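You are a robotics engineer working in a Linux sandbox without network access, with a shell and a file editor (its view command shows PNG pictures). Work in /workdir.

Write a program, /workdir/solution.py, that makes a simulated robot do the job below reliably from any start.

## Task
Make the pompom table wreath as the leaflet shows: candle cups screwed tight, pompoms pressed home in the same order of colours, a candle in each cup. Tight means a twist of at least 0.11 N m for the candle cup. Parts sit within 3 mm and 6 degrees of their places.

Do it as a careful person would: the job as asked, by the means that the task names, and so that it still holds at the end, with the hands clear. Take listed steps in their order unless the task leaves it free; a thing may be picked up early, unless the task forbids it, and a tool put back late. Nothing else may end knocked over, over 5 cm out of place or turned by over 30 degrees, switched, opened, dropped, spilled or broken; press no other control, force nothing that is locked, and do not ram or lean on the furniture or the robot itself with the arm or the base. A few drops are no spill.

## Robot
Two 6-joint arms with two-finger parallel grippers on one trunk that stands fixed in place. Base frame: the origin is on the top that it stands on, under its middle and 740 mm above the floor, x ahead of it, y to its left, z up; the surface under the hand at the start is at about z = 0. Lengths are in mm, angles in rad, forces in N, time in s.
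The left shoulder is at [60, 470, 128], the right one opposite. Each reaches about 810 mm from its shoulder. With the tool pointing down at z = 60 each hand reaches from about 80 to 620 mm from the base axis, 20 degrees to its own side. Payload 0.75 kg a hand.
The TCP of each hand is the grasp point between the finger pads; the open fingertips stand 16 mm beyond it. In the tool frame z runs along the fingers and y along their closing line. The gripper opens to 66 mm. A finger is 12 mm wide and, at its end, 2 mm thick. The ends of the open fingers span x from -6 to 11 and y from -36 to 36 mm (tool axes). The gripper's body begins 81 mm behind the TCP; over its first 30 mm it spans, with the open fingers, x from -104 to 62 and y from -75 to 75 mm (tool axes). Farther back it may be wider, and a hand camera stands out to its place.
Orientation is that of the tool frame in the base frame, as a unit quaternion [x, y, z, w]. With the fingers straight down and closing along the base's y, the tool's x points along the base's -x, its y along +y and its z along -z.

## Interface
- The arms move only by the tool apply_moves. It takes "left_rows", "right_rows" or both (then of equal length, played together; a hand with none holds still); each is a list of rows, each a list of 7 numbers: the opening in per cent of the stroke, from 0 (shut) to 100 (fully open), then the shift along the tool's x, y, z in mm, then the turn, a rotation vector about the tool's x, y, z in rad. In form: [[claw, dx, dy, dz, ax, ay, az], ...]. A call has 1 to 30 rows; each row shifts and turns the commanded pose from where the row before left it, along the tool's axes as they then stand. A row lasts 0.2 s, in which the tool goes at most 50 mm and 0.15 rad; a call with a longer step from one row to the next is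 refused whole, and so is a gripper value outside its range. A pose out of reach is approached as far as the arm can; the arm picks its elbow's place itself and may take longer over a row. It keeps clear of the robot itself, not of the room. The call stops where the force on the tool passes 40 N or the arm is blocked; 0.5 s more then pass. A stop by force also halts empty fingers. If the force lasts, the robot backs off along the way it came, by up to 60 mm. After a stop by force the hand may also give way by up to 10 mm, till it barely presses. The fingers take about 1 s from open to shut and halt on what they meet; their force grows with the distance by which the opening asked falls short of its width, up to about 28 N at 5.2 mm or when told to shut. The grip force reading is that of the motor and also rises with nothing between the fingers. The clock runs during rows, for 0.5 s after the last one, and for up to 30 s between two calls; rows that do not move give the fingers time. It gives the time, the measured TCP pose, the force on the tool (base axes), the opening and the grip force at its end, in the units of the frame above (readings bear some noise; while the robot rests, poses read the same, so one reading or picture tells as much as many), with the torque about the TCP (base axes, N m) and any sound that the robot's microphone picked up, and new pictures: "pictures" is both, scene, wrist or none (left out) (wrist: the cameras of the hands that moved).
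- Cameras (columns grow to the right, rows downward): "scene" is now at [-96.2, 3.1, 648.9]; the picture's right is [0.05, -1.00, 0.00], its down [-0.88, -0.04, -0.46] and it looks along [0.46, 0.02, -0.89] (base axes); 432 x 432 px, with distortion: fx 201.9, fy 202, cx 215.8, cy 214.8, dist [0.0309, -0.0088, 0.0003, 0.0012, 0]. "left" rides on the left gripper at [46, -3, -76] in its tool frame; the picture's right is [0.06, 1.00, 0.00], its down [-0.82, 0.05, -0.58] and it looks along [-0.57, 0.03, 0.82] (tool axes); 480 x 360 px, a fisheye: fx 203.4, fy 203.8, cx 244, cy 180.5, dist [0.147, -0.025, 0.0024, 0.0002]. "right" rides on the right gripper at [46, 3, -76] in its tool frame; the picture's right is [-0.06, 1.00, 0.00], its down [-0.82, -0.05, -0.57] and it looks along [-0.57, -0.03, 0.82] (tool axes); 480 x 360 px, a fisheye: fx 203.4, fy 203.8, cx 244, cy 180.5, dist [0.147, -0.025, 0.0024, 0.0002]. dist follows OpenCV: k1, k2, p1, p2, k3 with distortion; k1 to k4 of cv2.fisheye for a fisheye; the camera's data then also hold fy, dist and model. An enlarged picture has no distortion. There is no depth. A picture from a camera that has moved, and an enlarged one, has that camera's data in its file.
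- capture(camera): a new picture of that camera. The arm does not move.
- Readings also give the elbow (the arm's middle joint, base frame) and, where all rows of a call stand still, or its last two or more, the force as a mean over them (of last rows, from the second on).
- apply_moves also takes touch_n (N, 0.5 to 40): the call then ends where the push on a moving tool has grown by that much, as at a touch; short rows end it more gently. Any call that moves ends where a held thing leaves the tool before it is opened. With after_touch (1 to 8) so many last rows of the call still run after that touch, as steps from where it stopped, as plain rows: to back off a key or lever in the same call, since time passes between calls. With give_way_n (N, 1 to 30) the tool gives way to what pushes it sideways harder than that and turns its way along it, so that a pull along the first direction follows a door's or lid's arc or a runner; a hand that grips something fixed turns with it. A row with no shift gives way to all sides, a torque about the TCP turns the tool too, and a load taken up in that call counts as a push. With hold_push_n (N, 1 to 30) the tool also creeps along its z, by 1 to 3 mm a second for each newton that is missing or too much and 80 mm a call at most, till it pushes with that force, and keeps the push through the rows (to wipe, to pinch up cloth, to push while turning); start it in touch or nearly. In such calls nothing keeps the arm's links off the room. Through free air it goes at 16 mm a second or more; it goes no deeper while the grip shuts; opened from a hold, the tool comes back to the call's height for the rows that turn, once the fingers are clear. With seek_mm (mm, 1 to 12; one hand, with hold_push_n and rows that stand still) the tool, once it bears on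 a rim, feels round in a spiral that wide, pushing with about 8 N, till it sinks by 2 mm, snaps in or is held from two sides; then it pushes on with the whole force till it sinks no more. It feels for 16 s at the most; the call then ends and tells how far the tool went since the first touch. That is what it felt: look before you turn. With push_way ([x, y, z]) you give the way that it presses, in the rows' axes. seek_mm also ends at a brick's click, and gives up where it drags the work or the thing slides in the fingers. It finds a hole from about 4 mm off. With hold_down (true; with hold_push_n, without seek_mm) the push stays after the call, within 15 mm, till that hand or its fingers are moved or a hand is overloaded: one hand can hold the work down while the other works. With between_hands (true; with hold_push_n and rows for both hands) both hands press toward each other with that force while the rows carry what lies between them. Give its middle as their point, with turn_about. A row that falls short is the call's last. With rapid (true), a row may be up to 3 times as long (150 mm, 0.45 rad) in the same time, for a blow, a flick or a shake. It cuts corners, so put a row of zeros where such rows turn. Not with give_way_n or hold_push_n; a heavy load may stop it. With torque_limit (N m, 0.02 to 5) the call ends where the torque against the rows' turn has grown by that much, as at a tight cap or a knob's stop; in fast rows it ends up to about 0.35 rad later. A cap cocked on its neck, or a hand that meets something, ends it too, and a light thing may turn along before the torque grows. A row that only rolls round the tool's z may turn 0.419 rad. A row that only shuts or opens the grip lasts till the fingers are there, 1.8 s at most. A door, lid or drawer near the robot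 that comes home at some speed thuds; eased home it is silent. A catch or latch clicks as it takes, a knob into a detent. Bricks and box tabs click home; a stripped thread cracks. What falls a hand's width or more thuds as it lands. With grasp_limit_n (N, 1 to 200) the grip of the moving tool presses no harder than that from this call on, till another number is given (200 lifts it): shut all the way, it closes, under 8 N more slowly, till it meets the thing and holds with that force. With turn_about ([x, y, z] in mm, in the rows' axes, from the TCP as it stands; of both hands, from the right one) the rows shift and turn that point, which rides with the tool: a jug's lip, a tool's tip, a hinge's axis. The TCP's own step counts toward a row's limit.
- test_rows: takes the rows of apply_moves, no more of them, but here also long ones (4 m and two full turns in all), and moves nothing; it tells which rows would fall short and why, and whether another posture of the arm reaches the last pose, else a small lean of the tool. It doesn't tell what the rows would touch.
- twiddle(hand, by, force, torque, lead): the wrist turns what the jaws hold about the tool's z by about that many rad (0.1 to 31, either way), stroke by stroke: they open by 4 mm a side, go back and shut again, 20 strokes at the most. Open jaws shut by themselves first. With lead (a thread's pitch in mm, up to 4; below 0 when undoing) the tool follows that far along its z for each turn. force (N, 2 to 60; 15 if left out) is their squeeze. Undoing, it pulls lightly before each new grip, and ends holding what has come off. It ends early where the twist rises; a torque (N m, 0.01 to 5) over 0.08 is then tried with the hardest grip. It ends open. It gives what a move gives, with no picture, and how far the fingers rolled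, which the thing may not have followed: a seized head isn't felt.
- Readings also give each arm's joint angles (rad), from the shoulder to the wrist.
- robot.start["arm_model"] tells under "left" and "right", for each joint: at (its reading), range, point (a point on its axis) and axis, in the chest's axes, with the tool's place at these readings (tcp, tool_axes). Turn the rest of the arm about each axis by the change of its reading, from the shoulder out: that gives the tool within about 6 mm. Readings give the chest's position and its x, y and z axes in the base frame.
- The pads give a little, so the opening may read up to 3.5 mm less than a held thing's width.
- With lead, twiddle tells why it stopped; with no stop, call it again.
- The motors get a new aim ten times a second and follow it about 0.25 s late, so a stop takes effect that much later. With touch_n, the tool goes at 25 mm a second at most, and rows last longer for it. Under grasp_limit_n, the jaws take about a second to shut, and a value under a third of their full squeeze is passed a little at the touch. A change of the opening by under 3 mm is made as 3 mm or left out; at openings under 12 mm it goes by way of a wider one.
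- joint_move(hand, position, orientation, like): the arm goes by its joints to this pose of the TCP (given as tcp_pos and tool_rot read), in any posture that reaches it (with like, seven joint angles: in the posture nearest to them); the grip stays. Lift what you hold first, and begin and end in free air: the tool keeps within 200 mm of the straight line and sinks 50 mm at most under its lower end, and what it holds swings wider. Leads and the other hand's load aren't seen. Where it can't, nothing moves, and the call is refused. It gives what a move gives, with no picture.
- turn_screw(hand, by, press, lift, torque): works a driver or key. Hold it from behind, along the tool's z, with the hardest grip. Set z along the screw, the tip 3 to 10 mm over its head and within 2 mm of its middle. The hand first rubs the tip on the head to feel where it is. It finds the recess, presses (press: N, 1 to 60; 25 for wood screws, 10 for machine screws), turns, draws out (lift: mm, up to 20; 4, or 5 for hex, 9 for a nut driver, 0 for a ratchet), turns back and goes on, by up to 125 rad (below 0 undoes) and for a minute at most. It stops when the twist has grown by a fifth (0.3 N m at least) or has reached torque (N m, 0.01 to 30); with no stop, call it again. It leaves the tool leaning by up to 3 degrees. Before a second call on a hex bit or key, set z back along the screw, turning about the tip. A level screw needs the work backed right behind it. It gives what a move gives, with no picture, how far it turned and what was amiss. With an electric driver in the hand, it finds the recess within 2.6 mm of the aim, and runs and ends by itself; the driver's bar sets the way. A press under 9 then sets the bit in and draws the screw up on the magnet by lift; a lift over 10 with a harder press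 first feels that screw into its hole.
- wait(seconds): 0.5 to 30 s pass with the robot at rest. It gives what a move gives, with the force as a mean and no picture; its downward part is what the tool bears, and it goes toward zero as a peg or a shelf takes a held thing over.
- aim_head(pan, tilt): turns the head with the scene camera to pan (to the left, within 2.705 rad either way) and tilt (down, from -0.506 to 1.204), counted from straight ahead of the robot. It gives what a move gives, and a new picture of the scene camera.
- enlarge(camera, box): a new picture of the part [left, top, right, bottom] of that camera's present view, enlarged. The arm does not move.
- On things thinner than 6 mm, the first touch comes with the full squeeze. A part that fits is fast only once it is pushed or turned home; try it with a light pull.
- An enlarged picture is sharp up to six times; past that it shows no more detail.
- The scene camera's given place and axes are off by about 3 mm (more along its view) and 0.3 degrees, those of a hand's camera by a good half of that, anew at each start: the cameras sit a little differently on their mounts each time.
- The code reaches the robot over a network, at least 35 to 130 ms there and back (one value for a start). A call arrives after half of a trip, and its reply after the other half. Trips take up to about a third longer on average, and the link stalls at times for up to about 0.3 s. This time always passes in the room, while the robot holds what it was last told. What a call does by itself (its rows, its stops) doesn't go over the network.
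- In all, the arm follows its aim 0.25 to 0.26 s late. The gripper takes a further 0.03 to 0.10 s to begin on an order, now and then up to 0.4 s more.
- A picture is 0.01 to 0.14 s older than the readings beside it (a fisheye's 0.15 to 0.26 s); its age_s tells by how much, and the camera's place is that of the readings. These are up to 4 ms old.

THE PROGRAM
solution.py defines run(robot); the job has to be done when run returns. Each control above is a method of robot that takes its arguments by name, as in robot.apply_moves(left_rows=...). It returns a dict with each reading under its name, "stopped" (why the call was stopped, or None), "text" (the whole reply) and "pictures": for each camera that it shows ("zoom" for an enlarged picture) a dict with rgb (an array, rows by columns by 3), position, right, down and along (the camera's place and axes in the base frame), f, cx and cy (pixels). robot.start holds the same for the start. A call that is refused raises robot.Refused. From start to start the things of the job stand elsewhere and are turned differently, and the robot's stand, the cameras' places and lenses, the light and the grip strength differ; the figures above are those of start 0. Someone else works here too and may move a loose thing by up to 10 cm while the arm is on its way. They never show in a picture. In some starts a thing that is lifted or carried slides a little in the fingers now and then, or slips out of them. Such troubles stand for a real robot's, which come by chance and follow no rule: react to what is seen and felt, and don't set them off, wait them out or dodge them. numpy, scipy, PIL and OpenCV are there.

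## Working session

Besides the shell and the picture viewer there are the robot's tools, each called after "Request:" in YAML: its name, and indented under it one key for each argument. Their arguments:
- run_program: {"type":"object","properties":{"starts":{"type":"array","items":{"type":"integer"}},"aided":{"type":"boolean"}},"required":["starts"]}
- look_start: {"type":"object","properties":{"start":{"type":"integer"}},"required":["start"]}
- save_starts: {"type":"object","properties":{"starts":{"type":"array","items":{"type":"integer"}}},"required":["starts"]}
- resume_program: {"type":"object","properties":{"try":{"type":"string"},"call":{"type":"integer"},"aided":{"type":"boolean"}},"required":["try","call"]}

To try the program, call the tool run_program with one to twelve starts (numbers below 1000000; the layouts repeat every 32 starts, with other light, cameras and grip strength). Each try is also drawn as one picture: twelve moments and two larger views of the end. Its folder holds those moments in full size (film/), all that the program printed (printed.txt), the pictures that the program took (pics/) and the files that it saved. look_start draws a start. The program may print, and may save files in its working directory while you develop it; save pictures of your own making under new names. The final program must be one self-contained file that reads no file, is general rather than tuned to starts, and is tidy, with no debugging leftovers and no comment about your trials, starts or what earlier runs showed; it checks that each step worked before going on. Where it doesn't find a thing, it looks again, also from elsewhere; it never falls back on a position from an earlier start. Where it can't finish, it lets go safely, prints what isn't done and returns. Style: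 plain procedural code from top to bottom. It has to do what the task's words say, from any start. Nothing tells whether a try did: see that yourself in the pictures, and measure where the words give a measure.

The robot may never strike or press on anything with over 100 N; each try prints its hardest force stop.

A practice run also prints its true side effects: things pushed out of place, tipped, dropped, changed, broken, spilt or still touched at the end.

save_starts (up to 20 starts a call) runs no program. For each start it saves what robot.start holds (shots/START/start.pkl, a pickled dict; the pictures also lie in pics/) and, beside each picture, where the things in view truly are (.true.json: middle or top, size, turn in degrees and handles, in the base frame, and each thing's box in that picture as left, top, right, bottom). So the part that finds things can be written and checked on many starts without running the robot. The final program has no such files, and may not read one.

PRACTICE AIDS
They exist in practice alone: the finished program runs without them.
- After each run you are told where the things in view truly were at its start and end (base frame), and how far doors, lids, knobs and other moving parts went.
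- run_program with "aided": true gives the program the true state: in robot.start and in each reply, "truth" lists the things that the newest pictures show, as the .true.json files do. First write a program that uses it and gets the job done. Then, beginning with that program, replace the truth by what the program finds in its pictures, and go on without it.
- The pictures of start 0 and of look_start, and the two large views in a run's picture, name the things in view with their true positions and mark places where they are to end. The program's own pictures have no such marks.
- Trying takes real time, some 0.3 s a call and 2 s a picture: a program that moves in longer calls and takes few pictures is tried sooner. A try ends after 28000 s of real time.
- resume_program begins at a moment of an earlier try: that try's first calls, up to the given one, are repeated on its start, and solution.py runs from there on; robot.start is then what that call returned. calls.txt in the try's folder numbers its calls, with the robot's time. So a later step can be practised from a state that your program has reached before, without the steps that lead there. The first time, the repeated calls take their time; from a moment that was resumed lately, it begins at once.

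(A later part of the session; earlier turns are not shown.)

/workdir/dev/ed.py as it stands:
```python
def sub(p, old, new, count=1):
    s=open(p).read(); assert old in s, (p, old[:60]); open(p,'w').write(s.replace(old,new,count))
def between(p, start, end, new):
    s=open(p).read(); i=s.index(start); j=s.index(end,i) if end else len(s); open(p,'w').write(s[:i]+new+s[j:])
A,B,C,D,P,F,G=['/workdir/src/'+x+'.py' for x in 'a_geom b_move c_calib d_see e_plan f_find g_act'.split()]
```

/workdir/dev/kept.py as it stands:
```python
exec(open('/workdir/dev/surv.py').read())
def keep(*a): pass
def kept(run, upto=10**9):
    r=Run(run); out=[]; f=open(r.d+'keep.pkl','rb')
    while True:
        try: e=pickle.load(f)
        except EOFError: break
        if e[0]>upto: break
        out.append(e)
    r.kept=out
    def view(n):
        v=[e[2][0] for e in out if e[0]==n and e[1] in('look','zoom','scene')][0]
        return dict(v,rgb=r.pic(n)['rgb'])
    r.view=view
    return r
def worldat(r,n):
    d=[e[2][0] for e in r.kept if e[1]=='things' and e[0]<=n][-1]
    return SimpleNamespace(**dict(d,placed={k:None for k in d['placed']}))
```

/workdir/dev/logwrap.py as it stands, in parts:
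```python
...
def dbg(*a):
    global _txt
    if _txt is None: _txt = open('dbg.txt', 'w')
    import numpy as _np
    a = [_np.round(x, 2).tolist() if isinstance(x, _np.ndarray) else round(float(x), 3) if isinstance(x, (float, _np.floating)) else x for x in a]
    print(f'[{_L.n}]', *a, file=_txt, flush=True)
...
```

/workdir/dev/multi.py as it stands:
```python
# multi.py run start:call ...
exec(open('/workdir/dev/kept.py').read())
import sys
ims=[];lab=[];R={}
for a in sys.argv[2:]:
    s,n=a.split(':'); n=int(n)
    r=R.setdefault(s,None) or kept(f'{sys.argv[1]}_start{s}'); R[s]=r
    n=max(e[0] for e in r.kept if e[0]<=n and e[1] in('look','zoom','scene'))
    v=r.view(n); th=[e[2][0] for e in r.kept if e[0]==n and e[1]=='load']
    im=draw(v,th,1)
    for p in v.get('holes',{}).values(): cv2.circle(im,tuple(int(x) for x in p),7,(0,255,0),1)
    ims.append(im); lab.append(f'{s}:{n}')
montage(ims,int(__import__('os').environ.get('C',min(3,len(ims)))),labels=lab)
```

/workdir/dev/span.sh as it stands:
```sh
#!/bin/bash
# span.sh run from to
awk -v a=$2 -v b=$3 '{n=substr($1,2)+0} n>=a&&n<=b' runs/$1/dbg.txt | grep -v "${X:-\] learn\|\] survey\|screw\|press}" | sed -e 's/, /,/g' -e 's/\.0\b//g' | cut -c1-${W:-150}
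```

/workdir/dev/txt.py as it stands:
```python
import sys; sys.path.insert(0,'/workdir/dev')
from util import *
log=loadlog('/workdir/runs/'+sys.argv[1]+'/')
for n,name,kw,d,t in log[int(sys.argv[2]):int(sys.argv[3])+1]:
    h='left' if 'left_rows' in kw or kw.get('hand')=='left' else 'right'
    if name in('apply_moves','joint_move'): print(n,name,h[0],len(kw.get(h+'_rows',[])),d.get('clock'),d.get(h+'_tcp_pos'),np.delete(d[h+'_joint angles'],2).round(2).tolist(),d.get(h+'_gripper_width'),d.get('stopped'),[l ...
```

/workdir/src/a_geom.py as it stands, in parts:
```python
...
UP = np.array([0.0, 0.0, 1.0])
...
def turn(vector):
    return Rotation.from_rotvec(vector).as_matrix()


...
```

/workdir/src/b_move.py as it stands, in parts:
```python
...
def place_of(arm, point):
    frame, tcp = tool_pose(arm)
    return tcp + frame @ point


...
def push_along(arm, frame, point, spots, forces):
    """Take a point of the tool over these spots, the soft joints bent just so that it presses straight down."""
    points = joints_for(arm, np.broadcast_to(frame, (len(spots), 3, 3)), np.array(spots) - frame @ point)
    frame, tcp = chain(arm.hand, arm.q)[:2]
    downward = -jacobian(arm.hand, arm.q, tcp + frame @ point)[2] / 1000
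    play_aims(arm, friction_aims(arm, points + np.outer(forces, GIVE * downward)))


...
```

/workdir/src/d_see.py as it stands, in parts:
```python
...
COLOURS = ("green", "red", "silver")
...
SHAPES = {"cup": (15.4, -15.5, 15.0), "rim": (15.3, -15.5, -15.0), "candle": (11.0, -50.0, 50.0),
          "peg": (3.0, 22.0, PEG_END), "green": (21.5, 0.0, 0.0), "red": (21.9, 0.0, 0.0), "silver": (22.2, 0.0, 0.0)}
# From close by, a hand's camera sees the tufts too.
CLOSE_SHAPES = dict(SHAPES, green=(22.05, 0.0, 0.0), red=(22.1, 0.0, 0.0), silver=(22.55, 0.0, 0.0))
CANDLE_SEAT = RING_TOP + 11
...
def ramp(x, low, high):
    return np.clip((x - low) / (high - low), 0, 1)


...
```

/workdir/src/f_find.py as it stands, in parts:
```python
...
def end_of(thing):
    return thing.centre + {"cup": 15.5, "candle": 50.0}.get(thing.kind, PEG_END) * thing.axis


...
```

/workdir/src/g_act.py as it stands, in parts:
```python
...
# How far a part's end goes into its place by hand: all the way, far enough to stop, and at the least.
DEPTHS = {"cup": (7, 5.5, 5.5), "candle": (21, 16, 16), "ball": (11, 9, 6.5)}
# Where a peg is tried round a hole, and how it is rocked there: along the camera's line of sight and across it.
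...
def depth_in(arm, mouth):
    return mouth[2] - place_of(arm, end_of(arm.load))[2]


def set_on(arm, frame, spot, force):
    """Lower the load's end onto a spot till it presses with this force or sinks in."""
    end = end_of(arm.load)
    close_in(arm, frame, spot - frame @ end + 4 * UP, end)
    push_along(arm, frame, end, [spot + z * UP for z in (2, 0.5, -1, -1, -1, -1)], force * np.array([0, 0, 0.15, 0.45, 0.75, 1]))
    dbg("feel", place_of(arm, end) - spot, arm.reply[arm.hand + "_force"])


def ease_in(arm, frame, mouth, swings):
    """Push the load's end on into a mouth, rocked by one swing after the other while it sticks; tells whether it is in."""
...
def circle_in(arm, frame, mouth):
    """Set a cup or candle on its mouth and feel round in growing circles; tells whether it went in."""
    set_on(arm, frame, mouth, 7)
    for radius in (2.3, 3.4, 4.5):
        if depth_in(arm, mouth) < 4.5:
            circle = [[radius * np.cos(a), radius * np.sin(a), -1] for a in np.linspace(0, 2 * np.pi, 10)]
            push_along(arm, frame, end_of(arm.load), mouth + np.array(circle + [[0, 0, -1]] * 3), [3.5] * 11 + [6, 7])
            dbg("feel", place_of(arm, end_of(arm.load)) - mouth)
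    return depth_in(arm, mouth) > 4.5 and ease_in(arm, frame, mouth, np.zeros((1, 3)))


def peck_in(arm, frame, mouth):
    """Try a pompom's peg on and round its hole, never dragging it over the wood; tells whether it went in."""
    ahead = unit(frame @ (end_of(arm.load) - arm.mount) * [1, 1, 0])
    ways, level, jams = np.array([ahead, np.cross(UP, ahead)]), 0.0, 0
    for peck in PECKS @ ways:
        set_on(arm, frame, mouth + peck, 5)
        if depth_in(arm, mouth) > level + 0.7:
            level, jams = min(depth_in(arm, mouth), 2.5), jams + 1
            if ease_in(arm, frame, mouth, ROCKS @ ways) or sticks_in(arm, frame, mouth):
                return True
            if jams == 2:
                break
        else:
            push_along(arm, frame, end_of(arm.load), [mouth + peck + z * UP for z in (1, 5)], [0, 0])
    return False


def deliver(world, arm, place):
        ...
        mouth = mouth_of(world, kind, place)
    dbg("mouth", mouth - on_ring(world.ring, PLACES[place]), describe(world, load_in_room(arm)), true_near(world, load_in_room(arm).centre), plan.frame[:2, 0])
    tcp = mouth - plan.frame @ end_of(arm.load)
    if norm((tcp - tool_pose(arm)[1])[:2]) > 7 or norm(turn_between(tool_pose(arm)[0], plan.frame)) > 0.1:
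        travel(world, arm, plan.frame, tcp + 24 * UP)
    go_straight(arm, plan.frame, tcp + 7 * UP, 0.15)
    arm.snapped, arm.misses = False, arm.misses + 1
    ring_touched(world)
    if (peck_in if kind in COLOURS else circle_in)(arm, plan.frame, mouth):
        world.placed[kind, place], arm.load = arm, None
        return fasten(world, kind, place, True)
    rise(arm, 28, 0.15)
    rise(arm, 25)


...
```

```bash
cd /workdir; cat > dev/exp.py <<'E'
import sys,re,glob,numpy as np,collections
T=collections.defaultdict(list)
for d in sorted(glob.glob(f'/workdir/runs/{sys.argv[1]}_start*')):
    s=d.split('start')[-1]; cur={}
    for l in open(d+'/dbg.txt'):
        if '] X ' in l:
            w=l.split(); how,tag=w[2:4]; v=[np.array(eval(x)) for x in re.findall(r'\[[-\d., e]+,[-\d., e]+\]',l)]
            if tag!='eased': cur=cur if cur.get('how')==how and 'done' not in cur else dict(how=how,s=s,n=w[0],off=v[0]); 
            cur[tag]=v[1]
            if tag=='done': T[how].append(cur)
F=lambda v:'(%.1f,%.1f,%.1f)'%tuple(v)
for how,L in T.items():
    ok=[c for c in L if 'eased' in c and c['eased'][2]<-14]
    print(how,len(ok),'of',len(L),'final',F(np.mean([c['eased'] for c in ok],0)) if ok else '',F(np.std([c['eased'] for c in ok],0)) if ok else '')
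    if how in sys.argv[2:]:
        for c in L: print('  ',c['s'],c['n'],F(c['off']),*[F(c[k]) for k in ('on','done','eased') if k in c])
E
python dev/exp.py 018 plain; grep -h "seek" runs/018_start1/dbg.txt | cut -c1-260 | head -4; grep -c TROUBLE runs/018*/dbg.txt
```

```text
plain 42 of 71 final (0.4,-0.3,-17.4) (1.0,0.5,1.1)
   1 [127] (0.1,-0.0,0.0) (0.7,-0.8,-4.6) (0.7,-0.8,-4.6) (0.1,-0.5,-17.9)
   1 [180] (0.1,0.1,0.0) (0.5,0.1,-2.2) (0.5,0.1,-2.2)
   1 [205] (-0.0,0.1,0.0) (0.8,-0.5,-5.9) (0.8,-0.5,-5.9) (-0.8,-1.4,-18.4)
   1 [258] (-0.3,-0.4,0.0) (0.4,-0.7,-3.8) (0.4,-0.7,-3.8) (-1.0,-2.2,-16.2)
   1 [286] (-0.5,0.1,0.0) (0.1,-0.1,-1.6) (0.1,-0.1,-1.6)
   1 [337] (-0.0,-0.6,0.0) (0.8,-0.5,-3.3) (0.8,-0.5,-3.3)
   1 [363] (-0.2,0.4,0.0) (1.1,-0.2,-2.5) (1.1,-0.2,-2.5)
   1 [413] (-0.3,0.6,0.0) (0.1,-0.1,-2.9) (0.1,-0.1,-2.9)
   1 [438] (-0.2,-0.2,0.0) (0.3,-0.5,-6.0) (0.3,-0.5,-6.0) (0.1,-0.4,-20.1)
   10 [159] (0.4,-0.6,0.0) (0.1,-0.3,-5.5) (0.1,-0.3,-5.5) (0.0,-0.3,-19.2)
   10 [213] (-0.3,0.6,0.0) (3.0,-1.3,-9.2) (3.0,-1.3,-9.2) (2.4,-1.0,-17.6)
   10 [240] (-0.6,-0.1,0.0) (1.8,-0.6,-8.1) (1.8,-0.6,-8.1) (1.7,-0.8,-17.7)
   10 [294] (0.7,0.3,0.0) (0.2,-0.1,-2.7) (0.2,-0.1,-2.7)
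   10 [321] (0.2,0.4,0.0) (1.6,-0.8,-6.7) (1.6,-0.8,-6.7) (0.9,-0.3,-17.5)
   10 [376] (-0.1,0.1,0.0) (0.7,0.5,-5.0) (0.7,0.5,-5.0) (-0.3,0.8,-17.5)
   10 [404] (0.5,0.3,0.0) (0.8,0.1,-3.6) (0.8,0.1,-3.6) (0.1,0.5,-18.0)
   10 [454] (0.7,-0.1,0.0) (1.6,-0.0,-5.2) (1.6,-0.0,-5.2) (0.5,0.2,-16.9)
   10 [481] (0.2,0.1,0.0) (0.8,0.1,-4.7) (0.8,0.1,-4.7) (-0.5,0.3,-17.7)
   14 [119] (0.2,0.7,0.0) (0.8,-0.4,-3.6) (0.8,-0.4,-3.6) (-0.3,0.0,-17.5)
   14 [173] (-0.0,0.7,0.0) (0.8,-0.1,-4.0) (0.8,-0.1,-4.0) (-0.5,0.0,-17.2)
   14 [198] (0.6,-0.3,0.0) (0.6,0.3,-1.8) (0.6,0.3,-1.8)
   14 [249] (-0.5,-0.3,0.0) (1.6,-0.2,-4.2) (1.6,-0.2,-4.2) (-0.5,-0.0,-17.8)
   14 [275] (0.3,-0.3,0.0) (0.7,-0.2,-0.8) (0.7,-0.2,-0.8)
   14 [328] (0.1,-0.3,0.0) (-0.1,0.1,-1.6) (-0.1,0.1,-1.6)
   14 [354] (-0.1,-0.3,0.0) (-0.5,-0.3,-1.9) (-0.5,-0.3,-1.9)
   14 [404] (0.1,-0.1,0.0) (0.8,0.3,-1.2) (0.8,0.3,-1.2)
   14 [428] (-0.1,-0.8,0.0) (-0.4,-0.6,-2.1) (-0.4,-0.6,-2.1)
   2 [127] (-0.4,-0.6,0.0) (-0.5,-0.6,-3.3) (-0.5,-0.6,-3.3)
   2 [178] (0.4,-0.3,0.0) (4.4,-0.6,-10.0) (4.4,-0.6,-10.0) (2.9,-0.3,-17.1)
   2 [205] (-0.5,0.6,0.0) (-1.9,0.7,3.3) (-1.9,0.7,3.3)
   2 [261] (-0.6,0.4,0.0) (0.8,-0.9,1.1) (0.8,-0.9,1.1)
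   2 [288] (0.4,0.6,0.0) (1.9,-0.2,-3.8) (1.9,-0.2,-3.8) (0.8,-0.7,-16.0)
   2 [345] (0.1,0.7,0.0) (1.3,-0.8,0.8) (1.3,-0.8,0.8)
   2 [370] (0.2,-0.0,0.0) (2.7,0.7,-6.7) (2.7,0.7,-6.7) (2.6,0.3,-16.8)
   2 [423] (0.1,-0.5,0.0) (0.7,-0.7,0.6) (0.7,-0.7,0.6)
   2 [448] (0.0,0.2,0.0) (2.2,-0.5,-5.0) (2.2,-0.5,-5.0) (1.0,-0.8,-17.2)
   20 [135] (0.5,0.3,0.0) (1.0,0.3,-4.1) (1.0,0.3,-4.1) (1.0,0.6,-17.6)
   20 [186] (0.0,-0.0,0.0) (1.5,-0.0,-4.7) (1.5,-0.0,-4.7) (0.7,-0.0,-15.9)
   20 [213] (-0.0,-0.1,0.0) (1.2,0.2,-4.3) (1.2,0.2,-4.3) (-0.5,-0.3,-16.5)
   20 [268] (0.2,0.4,0.0) (1.4,0.4,-3.0) (1.4,0.4,-3.0)
   20 [294] (0.2,-0.3,0.0) (1.4,0.2,-6.2) (1.4,0.2,-6.2) (-0.6,0.1,-16.6)
   20 [347] (-0.1,-0.2,0.0) (-2.5,-0.3,3.6) (-2.5,-0.3,3.6)
   20 [372] (0.1,0.2,0.0) (1.8,0.2,-3.8) (1.8,0.2,-3.8) (0.3,0.2,-16.1)
   4 [125] (-0.2,-0.2,0.0) (-0.5,-0.8,-5.0) (-0.5,-0.8,-5.0) (-0.8,-0.5,-20.2)
   4 [177] (0.0,-0.1,0.0) (1.4,-0.5,-5.6) (1.4,-0.5,-5.6) (0.6,-0.4,-17.2)
   4 [204] (0.0,0.0,0.0) (1.1,0.2,-4.8) (1.1,0.2,-4.8) (0.2,-0.1,-16.7)
   4 [254] (-0.2,-0.2,0.0) (1.0,0.2,-4.4) (1.0,0.2,-4.4) (0.9,-0.2,-16.3)
   4 [281] (-0.2,0.0,0.0) (0.6,-0.3,-5.1) (0.6,-0.3,-5.1) (0.0,-0.5,-17.9)
   4 [335] (0.2,-0.3,0.0) (2.9,0.3,-4.8) (2.9,0.3,-4.8) (0.7,0.3,-15.5)
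   4 [364] (-0.4,-0.6,0.0) (-2.3,1.3,3.7) (-2.3,1.3,3.7)
   4 [417] (-0.0,-0.4,0.0) (0.8,0.0,-5.2) (0.8,0.0,-5.2) (0.2,-0.5,-16.8)
   4 [445] (0.1,-0.1,0.0) (2.3,0.0,-3.5) (2.3,0.0,-3.5)
   6 [122] (0.1,-0.3,0.0) (1.5,-0.9,-5.8) (1.5,-0.9,-5.8) (1.1,-0.3,-17.8)
   7 [126] (-0.0,-0.3,0.0) (2.0,-0.1,-4.2) (2.0,-0.1,-4.2) (1.0,0.5,-16.7)
   8 [123] (-0.1,-0.2,0.0) (1.2,-0.5,-6.5) (1.2,-0.5,-6.5) (1.1,-0.7,-17.8)
   8 [177] (-0.2,-0.0,0.0) (2.2,-0.6,-5.0) (2.2,-0.6,-5.0) (-0.1,-0.1,-15.6)
   8 [205] (-0.6,0.3,0.0) (-2.4,-0.8,4.2) (-2.4,-0.8,4.2)
   8 [261] (-0.1,-0.5,0.0) (1.6,-0.9,-3.2) (1.6,-0.9,-3.2)
   8 [288] (0.3,0.4,0.0) (0.9,-0.2,1.0) (0.9,-0.2,1.0)
   8 [338] (-0.1,0.1,0.0) (0.5,0.1,1.5) (0.5,0.1,1.5)
   8 [365] (-0.1,-0.7,0.0) (2.2,-1.0,-4.8) (2.2,-1.0,-4.8) (1.9,-0.8,-16.3)
   8 [417] (0.2,0.1,0.0) (2.2,-0.8,-5.9) (2.2,-0.8,-5.9) (1.8,-0.6,-16.5)
   9 [125] (0.1,0.1,0.0) (1.2,-0.4,-4.2) (1.2,-0.4,-4.2) (1.1,-0.5,-17.8)
   9 [181] (0.5,0.4,0.0) (1.1,-0.3,-5.0) (1.1,-0.3,-5.0) (-0.5,-0.2,-17.2)
   9 [208] (0.0,0.2,0.0) (1.3,-0.1,-2.4) (1.3,-0.1,-2.4)
   9 [262] (-0.3,0.2,0.0) (0.4,-0.3,-1.0) (0.4,-0.3,-1.0)
   9 [288] (-0.2,0.5,0.0) (-0.5,-0.1,-5.2) (-0.5,-0.1,-5.2) (-1.2,-0.5,-19.8)
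   9 [343] (-0.7,-0.1,0.0) (0.5,-0.3,-3.6) (0.5,-0.3,-3.6) (0.4,-0.3,-18.4)
   9 [369] (0.6,-0.4,0.0) (0.2,-0.2,-1.6) (0.2,-0.2,-1.6)
   9 [416] (-0.7,0.2,0.0) (0.1,-0.0,-4.5) (0.1,-0.0,-4.5) (0.0,-0.4,-19.2)
   9 [443] (0.0,-0.2,0.0) (0.2,-0.1,-1.6) (0.2,-0.1,-1.6)
tiltx 34 of 38 final (1.1,-0.3,-17.3) (1.1,0.6,1.1)
seek 34 of 36 final (0.3,-0.2,-17.2) (2.4,1.9,1.4)
wobble 31 of 33 final (1.0,0.0,-17.2) (1.5,0.9,1.2)
tilty 25 of 30 final (0.2,0.1,-17.1) (1.0,0.7,0.9)
[154] seek stopped in row 3 (left hand): it sank and bears again, or is held from two sides; the commanded pose is now the measured one ['stopped in row 3 (left hand): it sank and bears again, or is held from two sides; the commanded pose is now the measured o
[154] X seek end [-0.08, -1.5, 0.0] [-1.58, -1.19, -18.53] [0.94, -0.12, 1.0]
[155] X seek done [-0.08, -1.5, 0.0] [-1.54, -0.89, -18.54] [0.31, 0.98, -0.8]
[155] X seek eased [-0.08, -1.5, 0.0] [-1.54, -0.89, -18.54] [0.31, 0.98, -0.8]
runs/018_start1/dbg.txt:0
runs/018_start10/dbg.txt:1
runs/018_start14/dbg.txt:0
runs/018_start2/dbg.txt:0
runs/018_start20/dbg.txt:0
runs/018_start4/dbg.txt:0
runs/018_start6/dbg.txt:0
runs/018_start7/dbg.txt:0
runs/018_start8/dbg.txt:0
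runs/018_start9/dbg.txt:0
```

```bash
cd /workdir; python dev/exp.py 018 wobble seek | cut -c1-100 | awk '/^(wobble|seek)/{print; next} /^(plain|tilt)/{next} {print}' | head -75; C=4 python dev/multi.py 018 1:181 1:287 14:276 8:206 8:339 2:206 20:348 9:263
```

```text
seek 34 of 36 final (0.3,-0.2,-17.2) (2.4,1.9,1.4)
   1 [154] (-0.1,-1.5,0.0) (-1.5,-0.9,-18.5) (-1.5,-0.9,-18.5)
   1 [231] (1.0,-1.1,0.0) (0.8,0.0,-20.3) (0.8,0.0,-20.3)
   1 [312] (-1.3,-0.7,0.0) (-1.5,-1.0,-18.9) (-1.5,-1.0,-18.9)
   1 [390] (0.2,1.5,0.0) (1.1,2.8,-18.6) (1.1,2.8,-18.6)
   1 [463] (0.1,-1.5,0.0) (-2.1,-0.8,-19.5) (-2.1,-0.8,-19.5)
   10 [187] (1.5,0.3,0.0) (6.0,-3.3,-17.1) (6.0,-3.3,-17.1)
   10 [268] (0.6,-1.4,0.0) (5.6,-3.6,-18.0) (5.6,-3.6,-18.0)
   10 [349] (1.5,0.2,0.0) (6.6,-4.2,-15.8) (6.2,-3.4,-16.2)
   10 [430] (-0.4,1.4,0.0) (-1.2,0.3,-16.9) (-1.2,0.3,-16.9)
   14 [148] (-0.0,-1.5,0.0) (-1.4,-0.6,-16.7) (-1.4,-0.6,-16.7)
   14 [224] (0.2,1.5,0.0) (-2.9,-0.4,-16.9) (-2.9,-0.4,-16.9)
   14 [302] (1.4,-0.4,0.0) (0.4,0.4,-19.6) (0.4,0.4,-19.6)
   14 [379] (0.9,-1.2,0.0) (2.2,0.1,-19.6) (2.2,0.1,-19.6)
   2 [154] (-0.2,-1.5,0.0) (-1.0,-0.3,-16.6) (-1.0,-0.3,-16.6)
   2 [232] (-1.1,1.0,0.0) (-4.1,-0.8,-12.8) (-3.5,-0.6,-16.1)
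   2 [318] (-1.3,0.8,0.0) (-0.4,-0.7,-15.0) (-0.2,-0.5,-16.0)
   2 [397] (-0.9,-1.2,0.0) (-0.5,-0.1,-16.4) (-0.5,-0.1,-16.4)
   20 [162] (-1.5,0.3,0.0) (-0.9,-0.5,-16.0) (-0.9,-0.5,-16.0)
   20 [242] (1.3,-0.8,0.0) (5.0,5.3,-15.7) (4.1,5.0,-16.2)
   20 [321] (1.2,-0.8,0.0) (-0.3,0.4,-16.3) (-0.3,0.4,-16.3)
   20 [399] (-0.8,1.3,0.0) (-0.4,0.2,-16.0) (-0.4,0.2,-16.0)
   4 [152] (-0.2,-1.5,0.0) (-0.4,-0.3,-16.8) (-0.4,-0.3,-16.8)
   4 [230] (-1.1,-1.0,0.0) (0.0,-0.6,-16.4) (0.0,-0.6,-16.4)
   4 [309] (-1.3,-0.7,0.0) (-1.4,-0.4,-16.5) (-1.4,-0.4,-16.5)
   4 [390] (1.0,1.1,0.0) (0.3,-0.0,-16.5) (0.3,-0.0,-16.5)
   4 [470] (1.2,-0.8,0.0) (0.3,-0.6,-16.5) (0.3,-0.6,-16.5)
   6 [149] (0.4,-1.4,0.0) (-2.4,-4.9,-13.7) (-2.2,-4.8,-13.9)
   7 [154] (1.1,-1.1,0.0) (0.3,-3.2,-16.1) (0.3,-3.2,-16.1)
   8 [150] (1.2,-0.9,0.0) (0.4,-1.5,-15.8) (0.6,-1.5,-15.9)
   8 [233] (1.0,-1.1,0.0) (-1.1,-0.3,-15.6) (-1.2,-0.2,-15.5)
   8 [315] (-1.3,-0.8,0.0) (0.1,-0.3,-16.3) (0.1,-0.3,-16.3)
   8 [392] (0.2,1.5,0.0) (-0.1,-0.6,-13.4) (-0.4,0.0,-13.4)
   9 [153] (-0.8,-1.3,0.0) (-0.5,-0.4,-15.8) (-1.3,-0.6,-15.9)
   9 [235] (-0.3,-1.5,0.0) (-1.9,-0.2,-18.8) (-1.9,-0.2,-18.8)
   9 [317] (1.3,0.7,0.0) (3.7,1.9,-18.4) (3.7,1.9,-18.4)
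   9 [392] (1.1,1.0,0.0) (3.1,5.9,-19.9) (3.1,5.9,-19.9)
wobble 31 of 33 final (1.0,0.0,-17.2) (1.5,0.9,1.2)
   1 [167] (0.3,-1.5,0.0) (0.7,-0.4,-5.4) (0.7,-0.4,-5.4) (0.0,-0.5,-18.9)
   1 [244] (-1.0,1.1,0.0) (1.0,0.2,-3.8) (2.3,0.8,-5.8) (0.2,0.2,-19.1)
   1 [323] (-0.3,-1.5,0.0) (0.6,-0.6,-3.5) (0.9,-0.3,-5.8) (-1.0,-0.5,-18.9)
   1 [402] (1.4,-0.6,0.0) (0.0,-0.2,-4.5) (0.0,-0.2,-4.5) (-0.9,-0.5,-20.0)
   1 [474] (-1.2,-0.9,0.0) (0.8,-0.3,-4.7) (0.8,-0.3,-4.7) (0.2,-0.2,-19.1)
   10 [199] (1.4,0.5,0.0) (0.8,-0.1,0.4) (3.4,-1.7,-9.2) (2.6,-1.3,-17.4)
   10 [280] (0.6,-1.4,0.0) (0.3,0.1,-0.4) (3.8,-2.6,-9.3) (3.6,-2.4,-17.9)
   10 [362] (0.9,1.2,0.0) (1.6,0.0,-6.1) (1.6,0.0,-6.1) (0.8,0.2,-15.7)
   10 [441] (1.5,-0.3,0.0) (1.5,0.1,-3.3) (4.5,-0.8,-8.8) (3.5,-0.4,-17.1)
   14 [161] (-0.4,1.4,0.0) (0.5,0.1,-3.3) (2.7,0.8,-5.4) (1.2,0.6,-17.4)
   14 [235] (-1.3,0.7,0.0) (-1.4,0.6,0.6) (0.9,0.2,-8.2) (-0.3,0.5,-17.5)
   14 [315] (1.0,1.1,0.0) (1.4,2.0,-2.1) (1.0,2.4,-2.1)
   14 [391] (-1.0,-1.1,0.0) (0.4,-0.1,-4.3) (1.8,-0.6,-6.8) (0.9,-0.6,-18.9)
   2 [166] (-1.4,-0.5,0.0) (1.0,-0.6,-6.0) (1.0,-0.6,-6.0) (-0.1,-0.4,-16.9)
   2 [246] (0.2,-1.5,0.0) (1.1,-0.5,1.3) (1.9,0.7,-9.5) (-0.3,0.7,-15.8)
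   2 [331] (-0.8,1.3,0.0) (-1.4,1.2,3.4) (3.3,1.9,-8.8) (1.2,1.1,-16.4)
   2 [409] (1.4,0.6,0.0) (2.0,0.3,-4.4) (5.0,2.6,-9.2) (4.1,1.9,-17.1)
   20 [174] (0.6,-1.4,0.0) (1.3,-0.0,-5.0) (1.3,-0.0,-5.0) (0.2,-0.0,-16.3)
   20 [255] (-1.4,0.5,0.0) (1.2,0.6,-5.9) (1.2,0.6,-5.9) (0.2,0.3,-16.4)
   20 [333] (-0.4,1.4,0.0) (1.3,0.3,-3.6) (2.3,0.9,-6.1) (-0.1,0.4,-16.4)
   20 [412] (-1.0,-1.1,0.0) (-1.1,-0.9,2.5) (1.0,0.3,-9.0) (-0.4,0.2,-16.4)
   4 [163] (0.7,1.3,0.0) (0.5,0.2,0.6) (3.4,-0.1,-8.7) (1.9,0.2,-16.8)
   4 [242] (1.5,0.2,0.0) (2.7,1.6,-5.6) (2.7,1.6,-5.6) (1.0,1.1,-16.6)
   4 [322] (-1.0,1.1,0.0) (1.0,0.3,-6.4) (1.0,0.3,-6.4) (-0.9,0.0,-16.1)
   4 [403] (-0.1,1.5,0.0) (-1.6,2.3,3.3) (5.0,2.9,-9.3) (4.3,2.6,-16.9)
   8 [163] (0.2,1.5,0.0) (0.7,0.4,2.0) (2.5,-1.2,-7.0) (1.6,-0.9,-15.9)
   8 [247] (-0.6,1.4,0.0) (-1.4,0.9,3.6) (3.2,-0.7,-7.1) (1.1,-0.4,-15.7)
   8 [326] (1.4,0.5,0.0) (2.5,-1.0,-7.0) (2.5,-1.0,-7.0) (1.8,-0.5,-16.9)
   8 [404] (1.1,-1.0,0.0) (2.2,-0.9,-4.7) (2.2,-0.9,-4.7) (1.3,-0.4,-16.3)
   9 [167] (0.2,-1.5,0.0) (1.4,-0.4,-4.6) (1.4,-0.4,-4.6) (-0.6,-0.1,-15.7)
   9 [248] (1.3,0.7,0.0) (0.7,-0.3,-0.3) (2.9,-0.3,-5.9) (0.4,-0.2,-17.5)
   9 [329] (0.9,-1.2,0.0) (0.7,-0.2,-1.1) (2.9,-0.1,-5.3) (2.6,-0.1,-18.3)
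   9 [405] (0.2,1.5,0.0) (0.5,0.3,-1.6) (-0.7,-0.0,-2.4)
```

View /workdir/v/m.png

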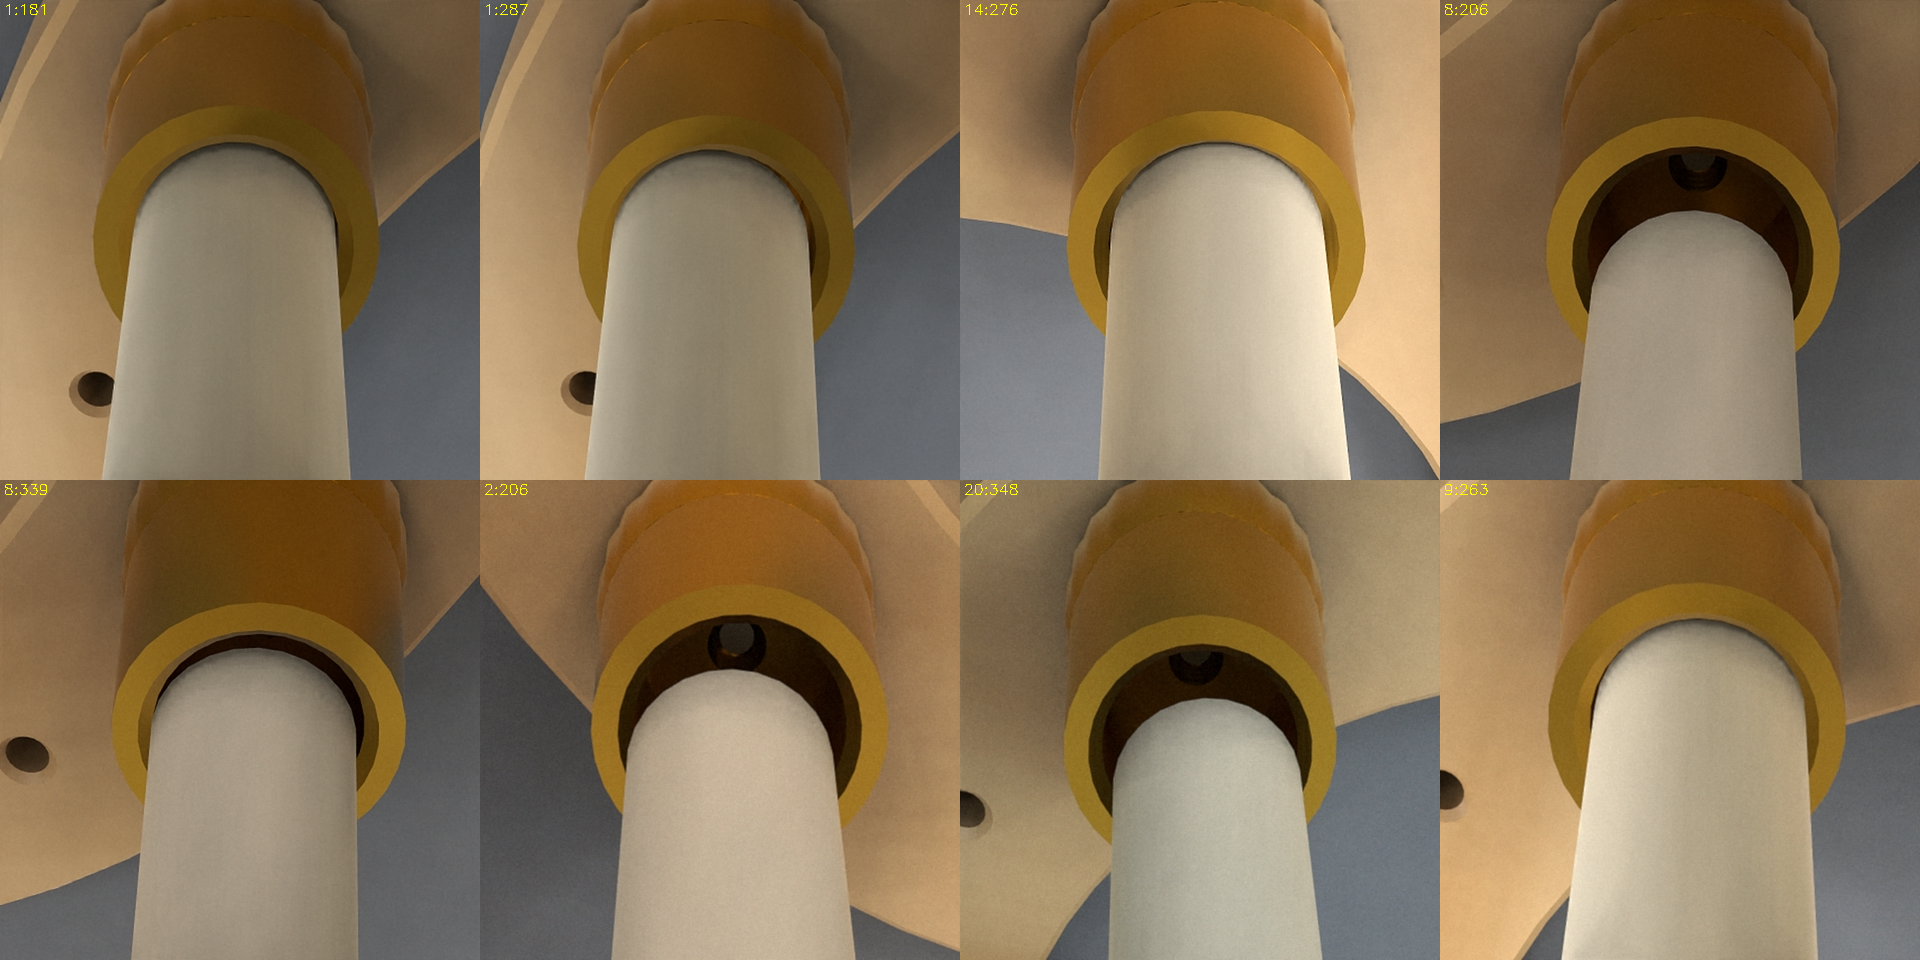

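```bash
cd /workdir; python - <<'E'
exec(open('dev/ed.py').read())
sub(D,'''# From close by, a hand's camera sees the tufts too.
CLOSE_SHAPES = dict(SHAPES, green=(22.05, 0.0, 0.0), red=(22.1, 0.0, 0.0), silver=(22.55, 0.0, 0.0))''','''# From close by, a hand's camera sees the tufts too, and the glow at a candle's edge.
CLOSE_SHAPES = dict(SHAPES, green=(22.05, 0.0, 0.0), red=(22.1, 0.0, 0.0), silver=(22.55, 0.0, 0.0), candle=(11.18, -50.0, 50.0))''')
sub(G,'"candle": (21, 16, 16)','"candle": (26, 30, 16.5)')
sub(G,'"""Set a cup or candle on its mouth and feel round','"""Set a cup on its stud and feel round')
sub(G,'''def peck_in(''','''def wobble_in(arm, frame, mouth):
    """Set a candle on its cup, swing it round its foot while it sticks and push it down; tells whether it is at the bottom."""
    angles = np.linspace(0, 4 * np.pi, 17)
    swings = ramp(np.minimum(angles, angles[::-1]), 0, 1.5)[:, None] * np.c_[np.cos(angles), np.sin(angles), 0 * angles]
    set_on(arm, frame, mouth, 7)
    for again in range(3):
        depth = max(depth_in(arm, mouth), 1)
        if again or depth < 7:
            spots = mouth - np.outer(np.linspace(depth, depth + 2, len(angles)), UP)
            push_along(arm, turn((0.08 if depth < 7 else 0.025) * swings) @ frame, end_of(arm.load), spots, np.full(len(angles), 5))
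            dbg("feel", place_of(arm, end_of(arm.load)) - mouth)
        if depth_in(arm, mouth) > 2.5 and ease_in(arm, frame, mouth, np.zeros((1, 3))):
            return True
    return False


def peck_in(''')
sub(G,'(peck_in if kind in COLOURS else circle_in)(arm','{"cup": circle_in, "candle": wobble_in}.get(kind, peck_in)(arm')
E
for s in 16 21 27; do echo "== $s"; grep "TROUBLE\|GIVE\|REST\|STRUCK\|\] way\|\] short\|DRAG" runs/017_start$s/dbg.txt | cut -c1-130 | head -32; done
```

```text
== 16
[385] REST 2.074 gre(-236.3,-22.9,22.0 T68/-32 c0.0)
[532] TROUBLE stopped in row 5 (left hand): the force on the tool passed its limit at 42 N (the readings are from after the stop);
[558] TROUBLE stopped in row 5 (left hand): the force on the tool passed its limit at 40 N (the readings are from after the stop);
[585] TROUBLE stopped in row 5 (left hand): the force on the tool passed its limit at 44 N (the readings are from after the stop);
[615] TROUBLE stopped in row 2 (left hand): the force on the tool passed its limit at 41 N (the readings are from after the stop);
[641] TROUBLE stopped in row 5 (left hand): the force on the tool passed its limit at 44 N (the readings are from after the stop);
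[668] TROUBLE stopped in row 3 (left hand): the force on the tool passed its limit at 43 N (the readings are from after the stop);
[695] TROUBLE stopped in row 5 (left hand): the force on the tool passed its limit at 44 N (the readings are from after the stop);
[722] TROUBLE stopped in row 2 (left hand): the force on the tool passed its limit at 40 N (the readings are from after the stop);
[748] TROUBLE stopped in row 5 (left hand): the force on the tool passed its limit at 42 N (the readings are from after the stop);
[772] REST 0.721 red(-259.9,227.2,22.0 T68/106 c0.0)
[772] way -18.6
[918] REST 0.779 sil(-262.7,-272.8,22.0 T68/-106 c0.0)
[1005] TROUBLE the candle part isn't where it was seen
== 21
[55] TROUBLE the cup part isn't where it was seen
[235] REST 0.558 cup(-257.2,-270.7,15.7 c0.0)
[303] TROUBLE stopped in row 4 (right hand): the held thing left the tool; the commanded pose is now the measured one
[717] TROUBLE no green part is in reach
[797] TROUBLE no green part is in reach
[877] TROUBLE no green part is in reach
[899] TROUBLE no green part is in reach
[920] TROUBLE no green part is in reach
[941] TROUBLE no green part is in reach
[962] TROUBLE no green part is in reach
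[983] TROUBLE no green part is in reach
[1004] TROUBLE no green part is in reach
[1025] TROUBLE no green part is in reach
[1046] TROUBLE no green part is in reach
[1067] TROUBLE no green part is in reach
[1088] TROUBLE no green part is in reach
[1088] GIVE UP ('green', 15)
[1119] REST 0.907 red(-257.2,-270.7,22.0 T68/-106 c0.0)
[1284] way -8.407
[1294] REST 1.361 sil(-257.5,229.3,22.0 T68/72 c0.0)
[1370] TROUBLE the silver part is stuck
[1405] REST 1.131 sil(-257.2,-270.7,22.0 T68/-106 c0.0)
[1405] way -20.446
[1406] way -20.446
== 27
[244] TROUBLE the cup part is stuck
[274] REST 6.033 cup(-261.3,-223.7,16.1 T90/-69 c0.0)
[289] TROUBLE stopped in row 4 (right hand): the held thing left the tool; the commanded pose is now the measured one
[321] REST 10.136 cup(-261.3,-223.7,16.1 T90/-172 c0.0)
[338] REST 11.208 cup(-261.3,-223.7,22.2 T45/-138 c0.0)
[357] REST 1.018 cup(-261.3,-223.7,15.7 c0.0)
[461] REST 1.805 gre(-260.1,226.3,22.0 T68/72 c0.0)
[680] TROUBLE stopped in row 1 (left hand): the force on the tool passed its limit at 44 N (the readings are from after the stop);
[707] REST 0.778 red(-260.1,226.3,22.0 T68/106 c0.0)
[785] REST 0.842 sil(-260.1,226.3,22.0 T68/106 c0.0)
[785] way -12.365
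[786] way -12.365
[864] REST 3.451 sil(-261.4,-273.7,22.0 T90/-72 c0.0)
[864] way -14.752
[871] way -11.189
[986] REST 0.714 can(-261.4,-273.7,54.2 c0.0)
[994] TROUBLE the candle part isn't where it was seen
[1106] REST 0.6 can(-261.4,-273.7,54.2 c0.0)
[1173] TROUBLE the candle part isn't where it was seen
[1245] TROUBLE no candle part is in reach
[1316] TROUBLE no candle part is in reach
[1387] TROUBLE no candle part is in reach
[1458] TROUBLE no candle part is in reach
[1471] TROUBLE no candle part is in reach
[1483] TROUBLE no candle part is in reach
[1495] TROUBLE no candle part is in reach
[1495] GIVE UP ('candle', 10)
[1507] TROUBLE no candle part is in reach
[1519] TROUBLE no candle part is in reach
[1531] TROUBLE no candle part is in reach
[1543] TROUBLE no candle part is in reach
[1555] TROUBLE no candle part is in reach
```

```bash
cd /workdir; W=150 dev/span.sh 017_start16 505 560 | grep -v "learn\|close\|ring match" | head -50;  echo; W=150 dev/span.sh 017_start16 748 790 | grep -v "learn\|close\|ring match" | head -24; echo; W=150 dev/span.sh 017_start27 660 708 | grep -v "learn\|close\|ring match" | head -30
```

```text
[508] feel [0.36,0.03,-1.87] [1.7,2.2,4]
[509] in [0.24,-0.08,-8.6] [0,0,0]
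[510] in [0.56,-0.27,-11.46] [0,0,0]
[514] stands 1 [1.34,-0.64,2.01] False TRUE(-123,-3,47 T0/-5)
[520] FASTENED red 8 True 825.4
[521] PICK left red(-84.2,417,30.4 T93/-5 c2) 11.543 False -56 0.605 0
[525] refine 1 red(-83.8,418.5,30.4 T88/-3 c2) TRUE(-77,418,31 T90/-4)
[525] PICK left red(-83.8,418.5,30.4 T88/-3 c2) 15.16 False 80 -0.605 0
[529] refine 0.892 red(-85,418.8,30.1 T88/-3 c2) TRUE(-77,418,31 T90/-4)
[532] TROUBLE stopped in row 5 (left hand): the force on the tool passed its limit at 42 N (the readings are from after the stop); the commanded pose 
[546] PICK left red(-84.9,418,30.4 T76/10 c2) 12.861 False 80 0.605 0
[550] refine 0.883 red(-84.5,417.8,30.5 T88/-3 c2) TRUE(-77,418,31 T90/-4)
[550] PICK left red(-84.5,417.8,30.5 T88/-3 c2) 19.017 False 80 -0.605 -2.5
[555] refine 0.887 red(-85,418.5,30.4 T88/-3 c2) TRUE(-77,418,31 T90/-4)
[558] TROUBLE stopped in row 5 (left hand): the force on the tool passed its limit at 40 N (the readings are from after the stop); the commanded pose 

[748] TROUBLE stopped in row 5 (left hand): the force on the tool passed its limit at 42 N (the readings are from after the stop); the commanded pose 
[762] PICK left red(-83.5,434.4,30.3 T87/1 c2) 44.028 False 72 -0.605 0
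[766] refine 0.937 red(-84.4,434.3,30.3 T91/-1 c2) TRUE(-75,434,31 T90/177)
[770] grip 39.7 False 72 [-0.44,0.57,-1.23]
[771] lifted [-0.81,-2.21,28.88]
[772] REST 0.721 red(-259.9,227.2,22 T68/106 c0)
[772] way -18.6
[779] PICK left red(-259.9,227.2,22 T68/106 c1) 1.158 True 32 0 0
[783] refine 1 red(-259.2,224.6,21.3 T66/103 c1) TRUE(-262,232,18 T68/159)
[789] grip 40.3 True 32 [0.58,1,-0.31]
[790] lifted [-0.17,1.94,27.15]

[660] in [-0.32,1.11,-13.29] [0,0,0]
[664] stands 1 [0.74,-0.33,1.57] False TRUE(-120,-1,47 T0/222)
[669] FASTENED red 8 True 1057.5
[670] PICK left red(169.5,264.8,30.2 T86/99 c2) 16.319 False 88 0.605 -5
[674] refine 0.875 red(170.1,264.9,30.2 T89/102 c2) TRUE(168,273,31 T90/104)
[680] TROUBLE stopped in row 1 (left hand): the force on the tool passed its limit at 44 N (the readings are from after the stop); the commanded pose 
[695] PICK left red(180.2,283.4,30.3 T58/122 c2) 10.573 False 64 0.605 -2.5
[699] refine 1 red(181,283.9,30.1 T65/135 c2) TRUE(176,289,27 T67/133)
[705] grip 40.3 False 80 [-0.3,0.18,0.9]
[706] lifted [0.49,0.09,27.01]
[707] REST 0.778 red(-260.1,226.3,22 T68/106 c0)
```

```bash
cd /workdir; W=150 dev/span.sh 017_start21 288 330 | grep -v "learn\|close\|ring match" | head -20; python dev/txt.py 017_start21 299 303 | cut -c1-220; grep "\] survey" runs/017_start21/dbg.txt | sed -n '2,4p' | cut -c1-700; C=3 python dev/multi.py 017 16:521 16:524 16:546 16:550 27:668 21:296
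```

```text
[293] FASTENED cup 10 True 426.6
[293] PICK right cup(91.4,-214,24 c2.2) 1.168 True 0 0 0
[297] refine 0.984 cup(91.9,-214.9,23.9 c2.6) TRUE(92,-214,25 T0/65)
[301] grip 31.3 True 0 [-0.79,0.75,0.02]
[302] lifted [-2.64,-2.14,22.38]
[303] TROUBLE stopped in row 4 (right hand): the held thing left the tool; the commanded pose is now the measured one
[328] PICK right cup(105.3,-229.5,24.4 T90/70 c1.1) 10.804 False 88 0 0
299 apply_moves r 6 434.8 [475.5, -186.3, 38.8] [0.59, 0.57, 1.38, 0.02, 1.13, 1.03] 48.0 None []
300 apply_moves r 5 436.4 [473.5, -185.8, 34.1] [0.6, 0.57, 1.4, 0.01, 1.11, 1.04] 48.0 None []
301 apply_moves r 1 437.6 [472.9, -186.2, 33.5] [0.6, 0.57, 1.4, 0.02, 1.11, 1.04] 31.3 None []
302 apply_moves r 5 439.1 [470.6, -188.1, 56.3] [0.6, 0.54, 1.36, 0.02, 1.19, 1.04] 31.3 None []
303 apply_moves r 4 440.8 [469.7, -188.4, 93.1] [0.6, 0.51, 1.3, 0.02, 1.3, 1.04] 0.0 stopped in row 4 (right hand): the held thing left the tool; the commanded pose is now the measured one ['stopped in row 4 (right hand
[78] survey [0, 1, 0, 0, 0] can(-90.0,365.0,62.5 c3.0) can(10.0,365.0,62.5 c3.0) can(-90.0,-365.0,62.5 c3.0) can(10.0,-365.0,62.5 c3.0) red(-72.8,-458.4,21.3 T74/112 c1.7) sil(-74.5,-416.0,30.5 T64/-147 c1.7) gre(-115.1,-280.5,49.8 c2.0) gre(-39.9,-205.4,49.8 c2.0) red(-115.0,-205.0,49.6 c2.0) sil(-39.9,205.9,50.3 c2.0) gre(-114.8,205.8,49.8 c2.0) sil(-159.6,387.1,30.3 T93/-38 c1.8) cup(115.8,-383.1,24.0 c2.5) cup(91.4,-214.0,24.0 c2.2) sil(35.2,-205.8,50.0 c1.9) cup(102.2,353.1,24.0 c2.5) cup(153.9,264.7,24.0 c2.5) red(35.4,205.2,49.6 c2.0) red(63.1,420.1,30.4 T63/-50 c1.9)
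[328] survey [0, 1, 0, 0, 0] can(-90.0,365.0,62.5 c3.0) can(10.0,365.0,62.5 c3.0) can(-90.0,-365.0,62.5 c3.0) can(10.0,-365.0,62.5 c3.0) red(-72.8,-458.4,21.3 T74/112 c1.7) gre(-115.0,-280.5,49.7 c2.0) sil(-74.5,-415.3,30.2 T64/-147 c1.7) gre(-39.8,-205.5,49.7 c2.0) red(-115.0,-205.0,49.7 c2.0) gre(-114.8,205.8,50.0 c2.0) sil(-39.7,206.1,50.5 c2.0) sil(-159.7,386.4,30.4 T78/-28 c1.8) cup(105.3,-229.5,24.4 T90/70 c1.1) sil(35.2,-205.5,50.1 c1.9) red(35.2,205.1,49.9 c2.0) red(62.6,419.9,30.2 T63/-50 c1.9)
[739] survey [0, 1, 0, 0, 0] can(-90.0,365.0,62.5 c3.0) can(10.0,365.0,62.5 c3.0) can(-90.0,-365.0,62.5 c3.0) can(10.0,-365.0,62.5 c3.0) red(-72.8,-458.4,21.3 T72/116 c1.7) sil(-74.5,-415.0,30.2 T64/-147 c1.7) red(-115.1,-204.9,49.8 c2.0) sil(-40.0,206.0,50.4 c2.0) sil(-159.7,386.2,30.2 T78/-28 c1.8) sil(35.4,-205.2,50.3 c2.0) red(35.4,205.2,49.6 c2.0) red(62.3,419.8,30.2 T63/-50 c1.9)
```

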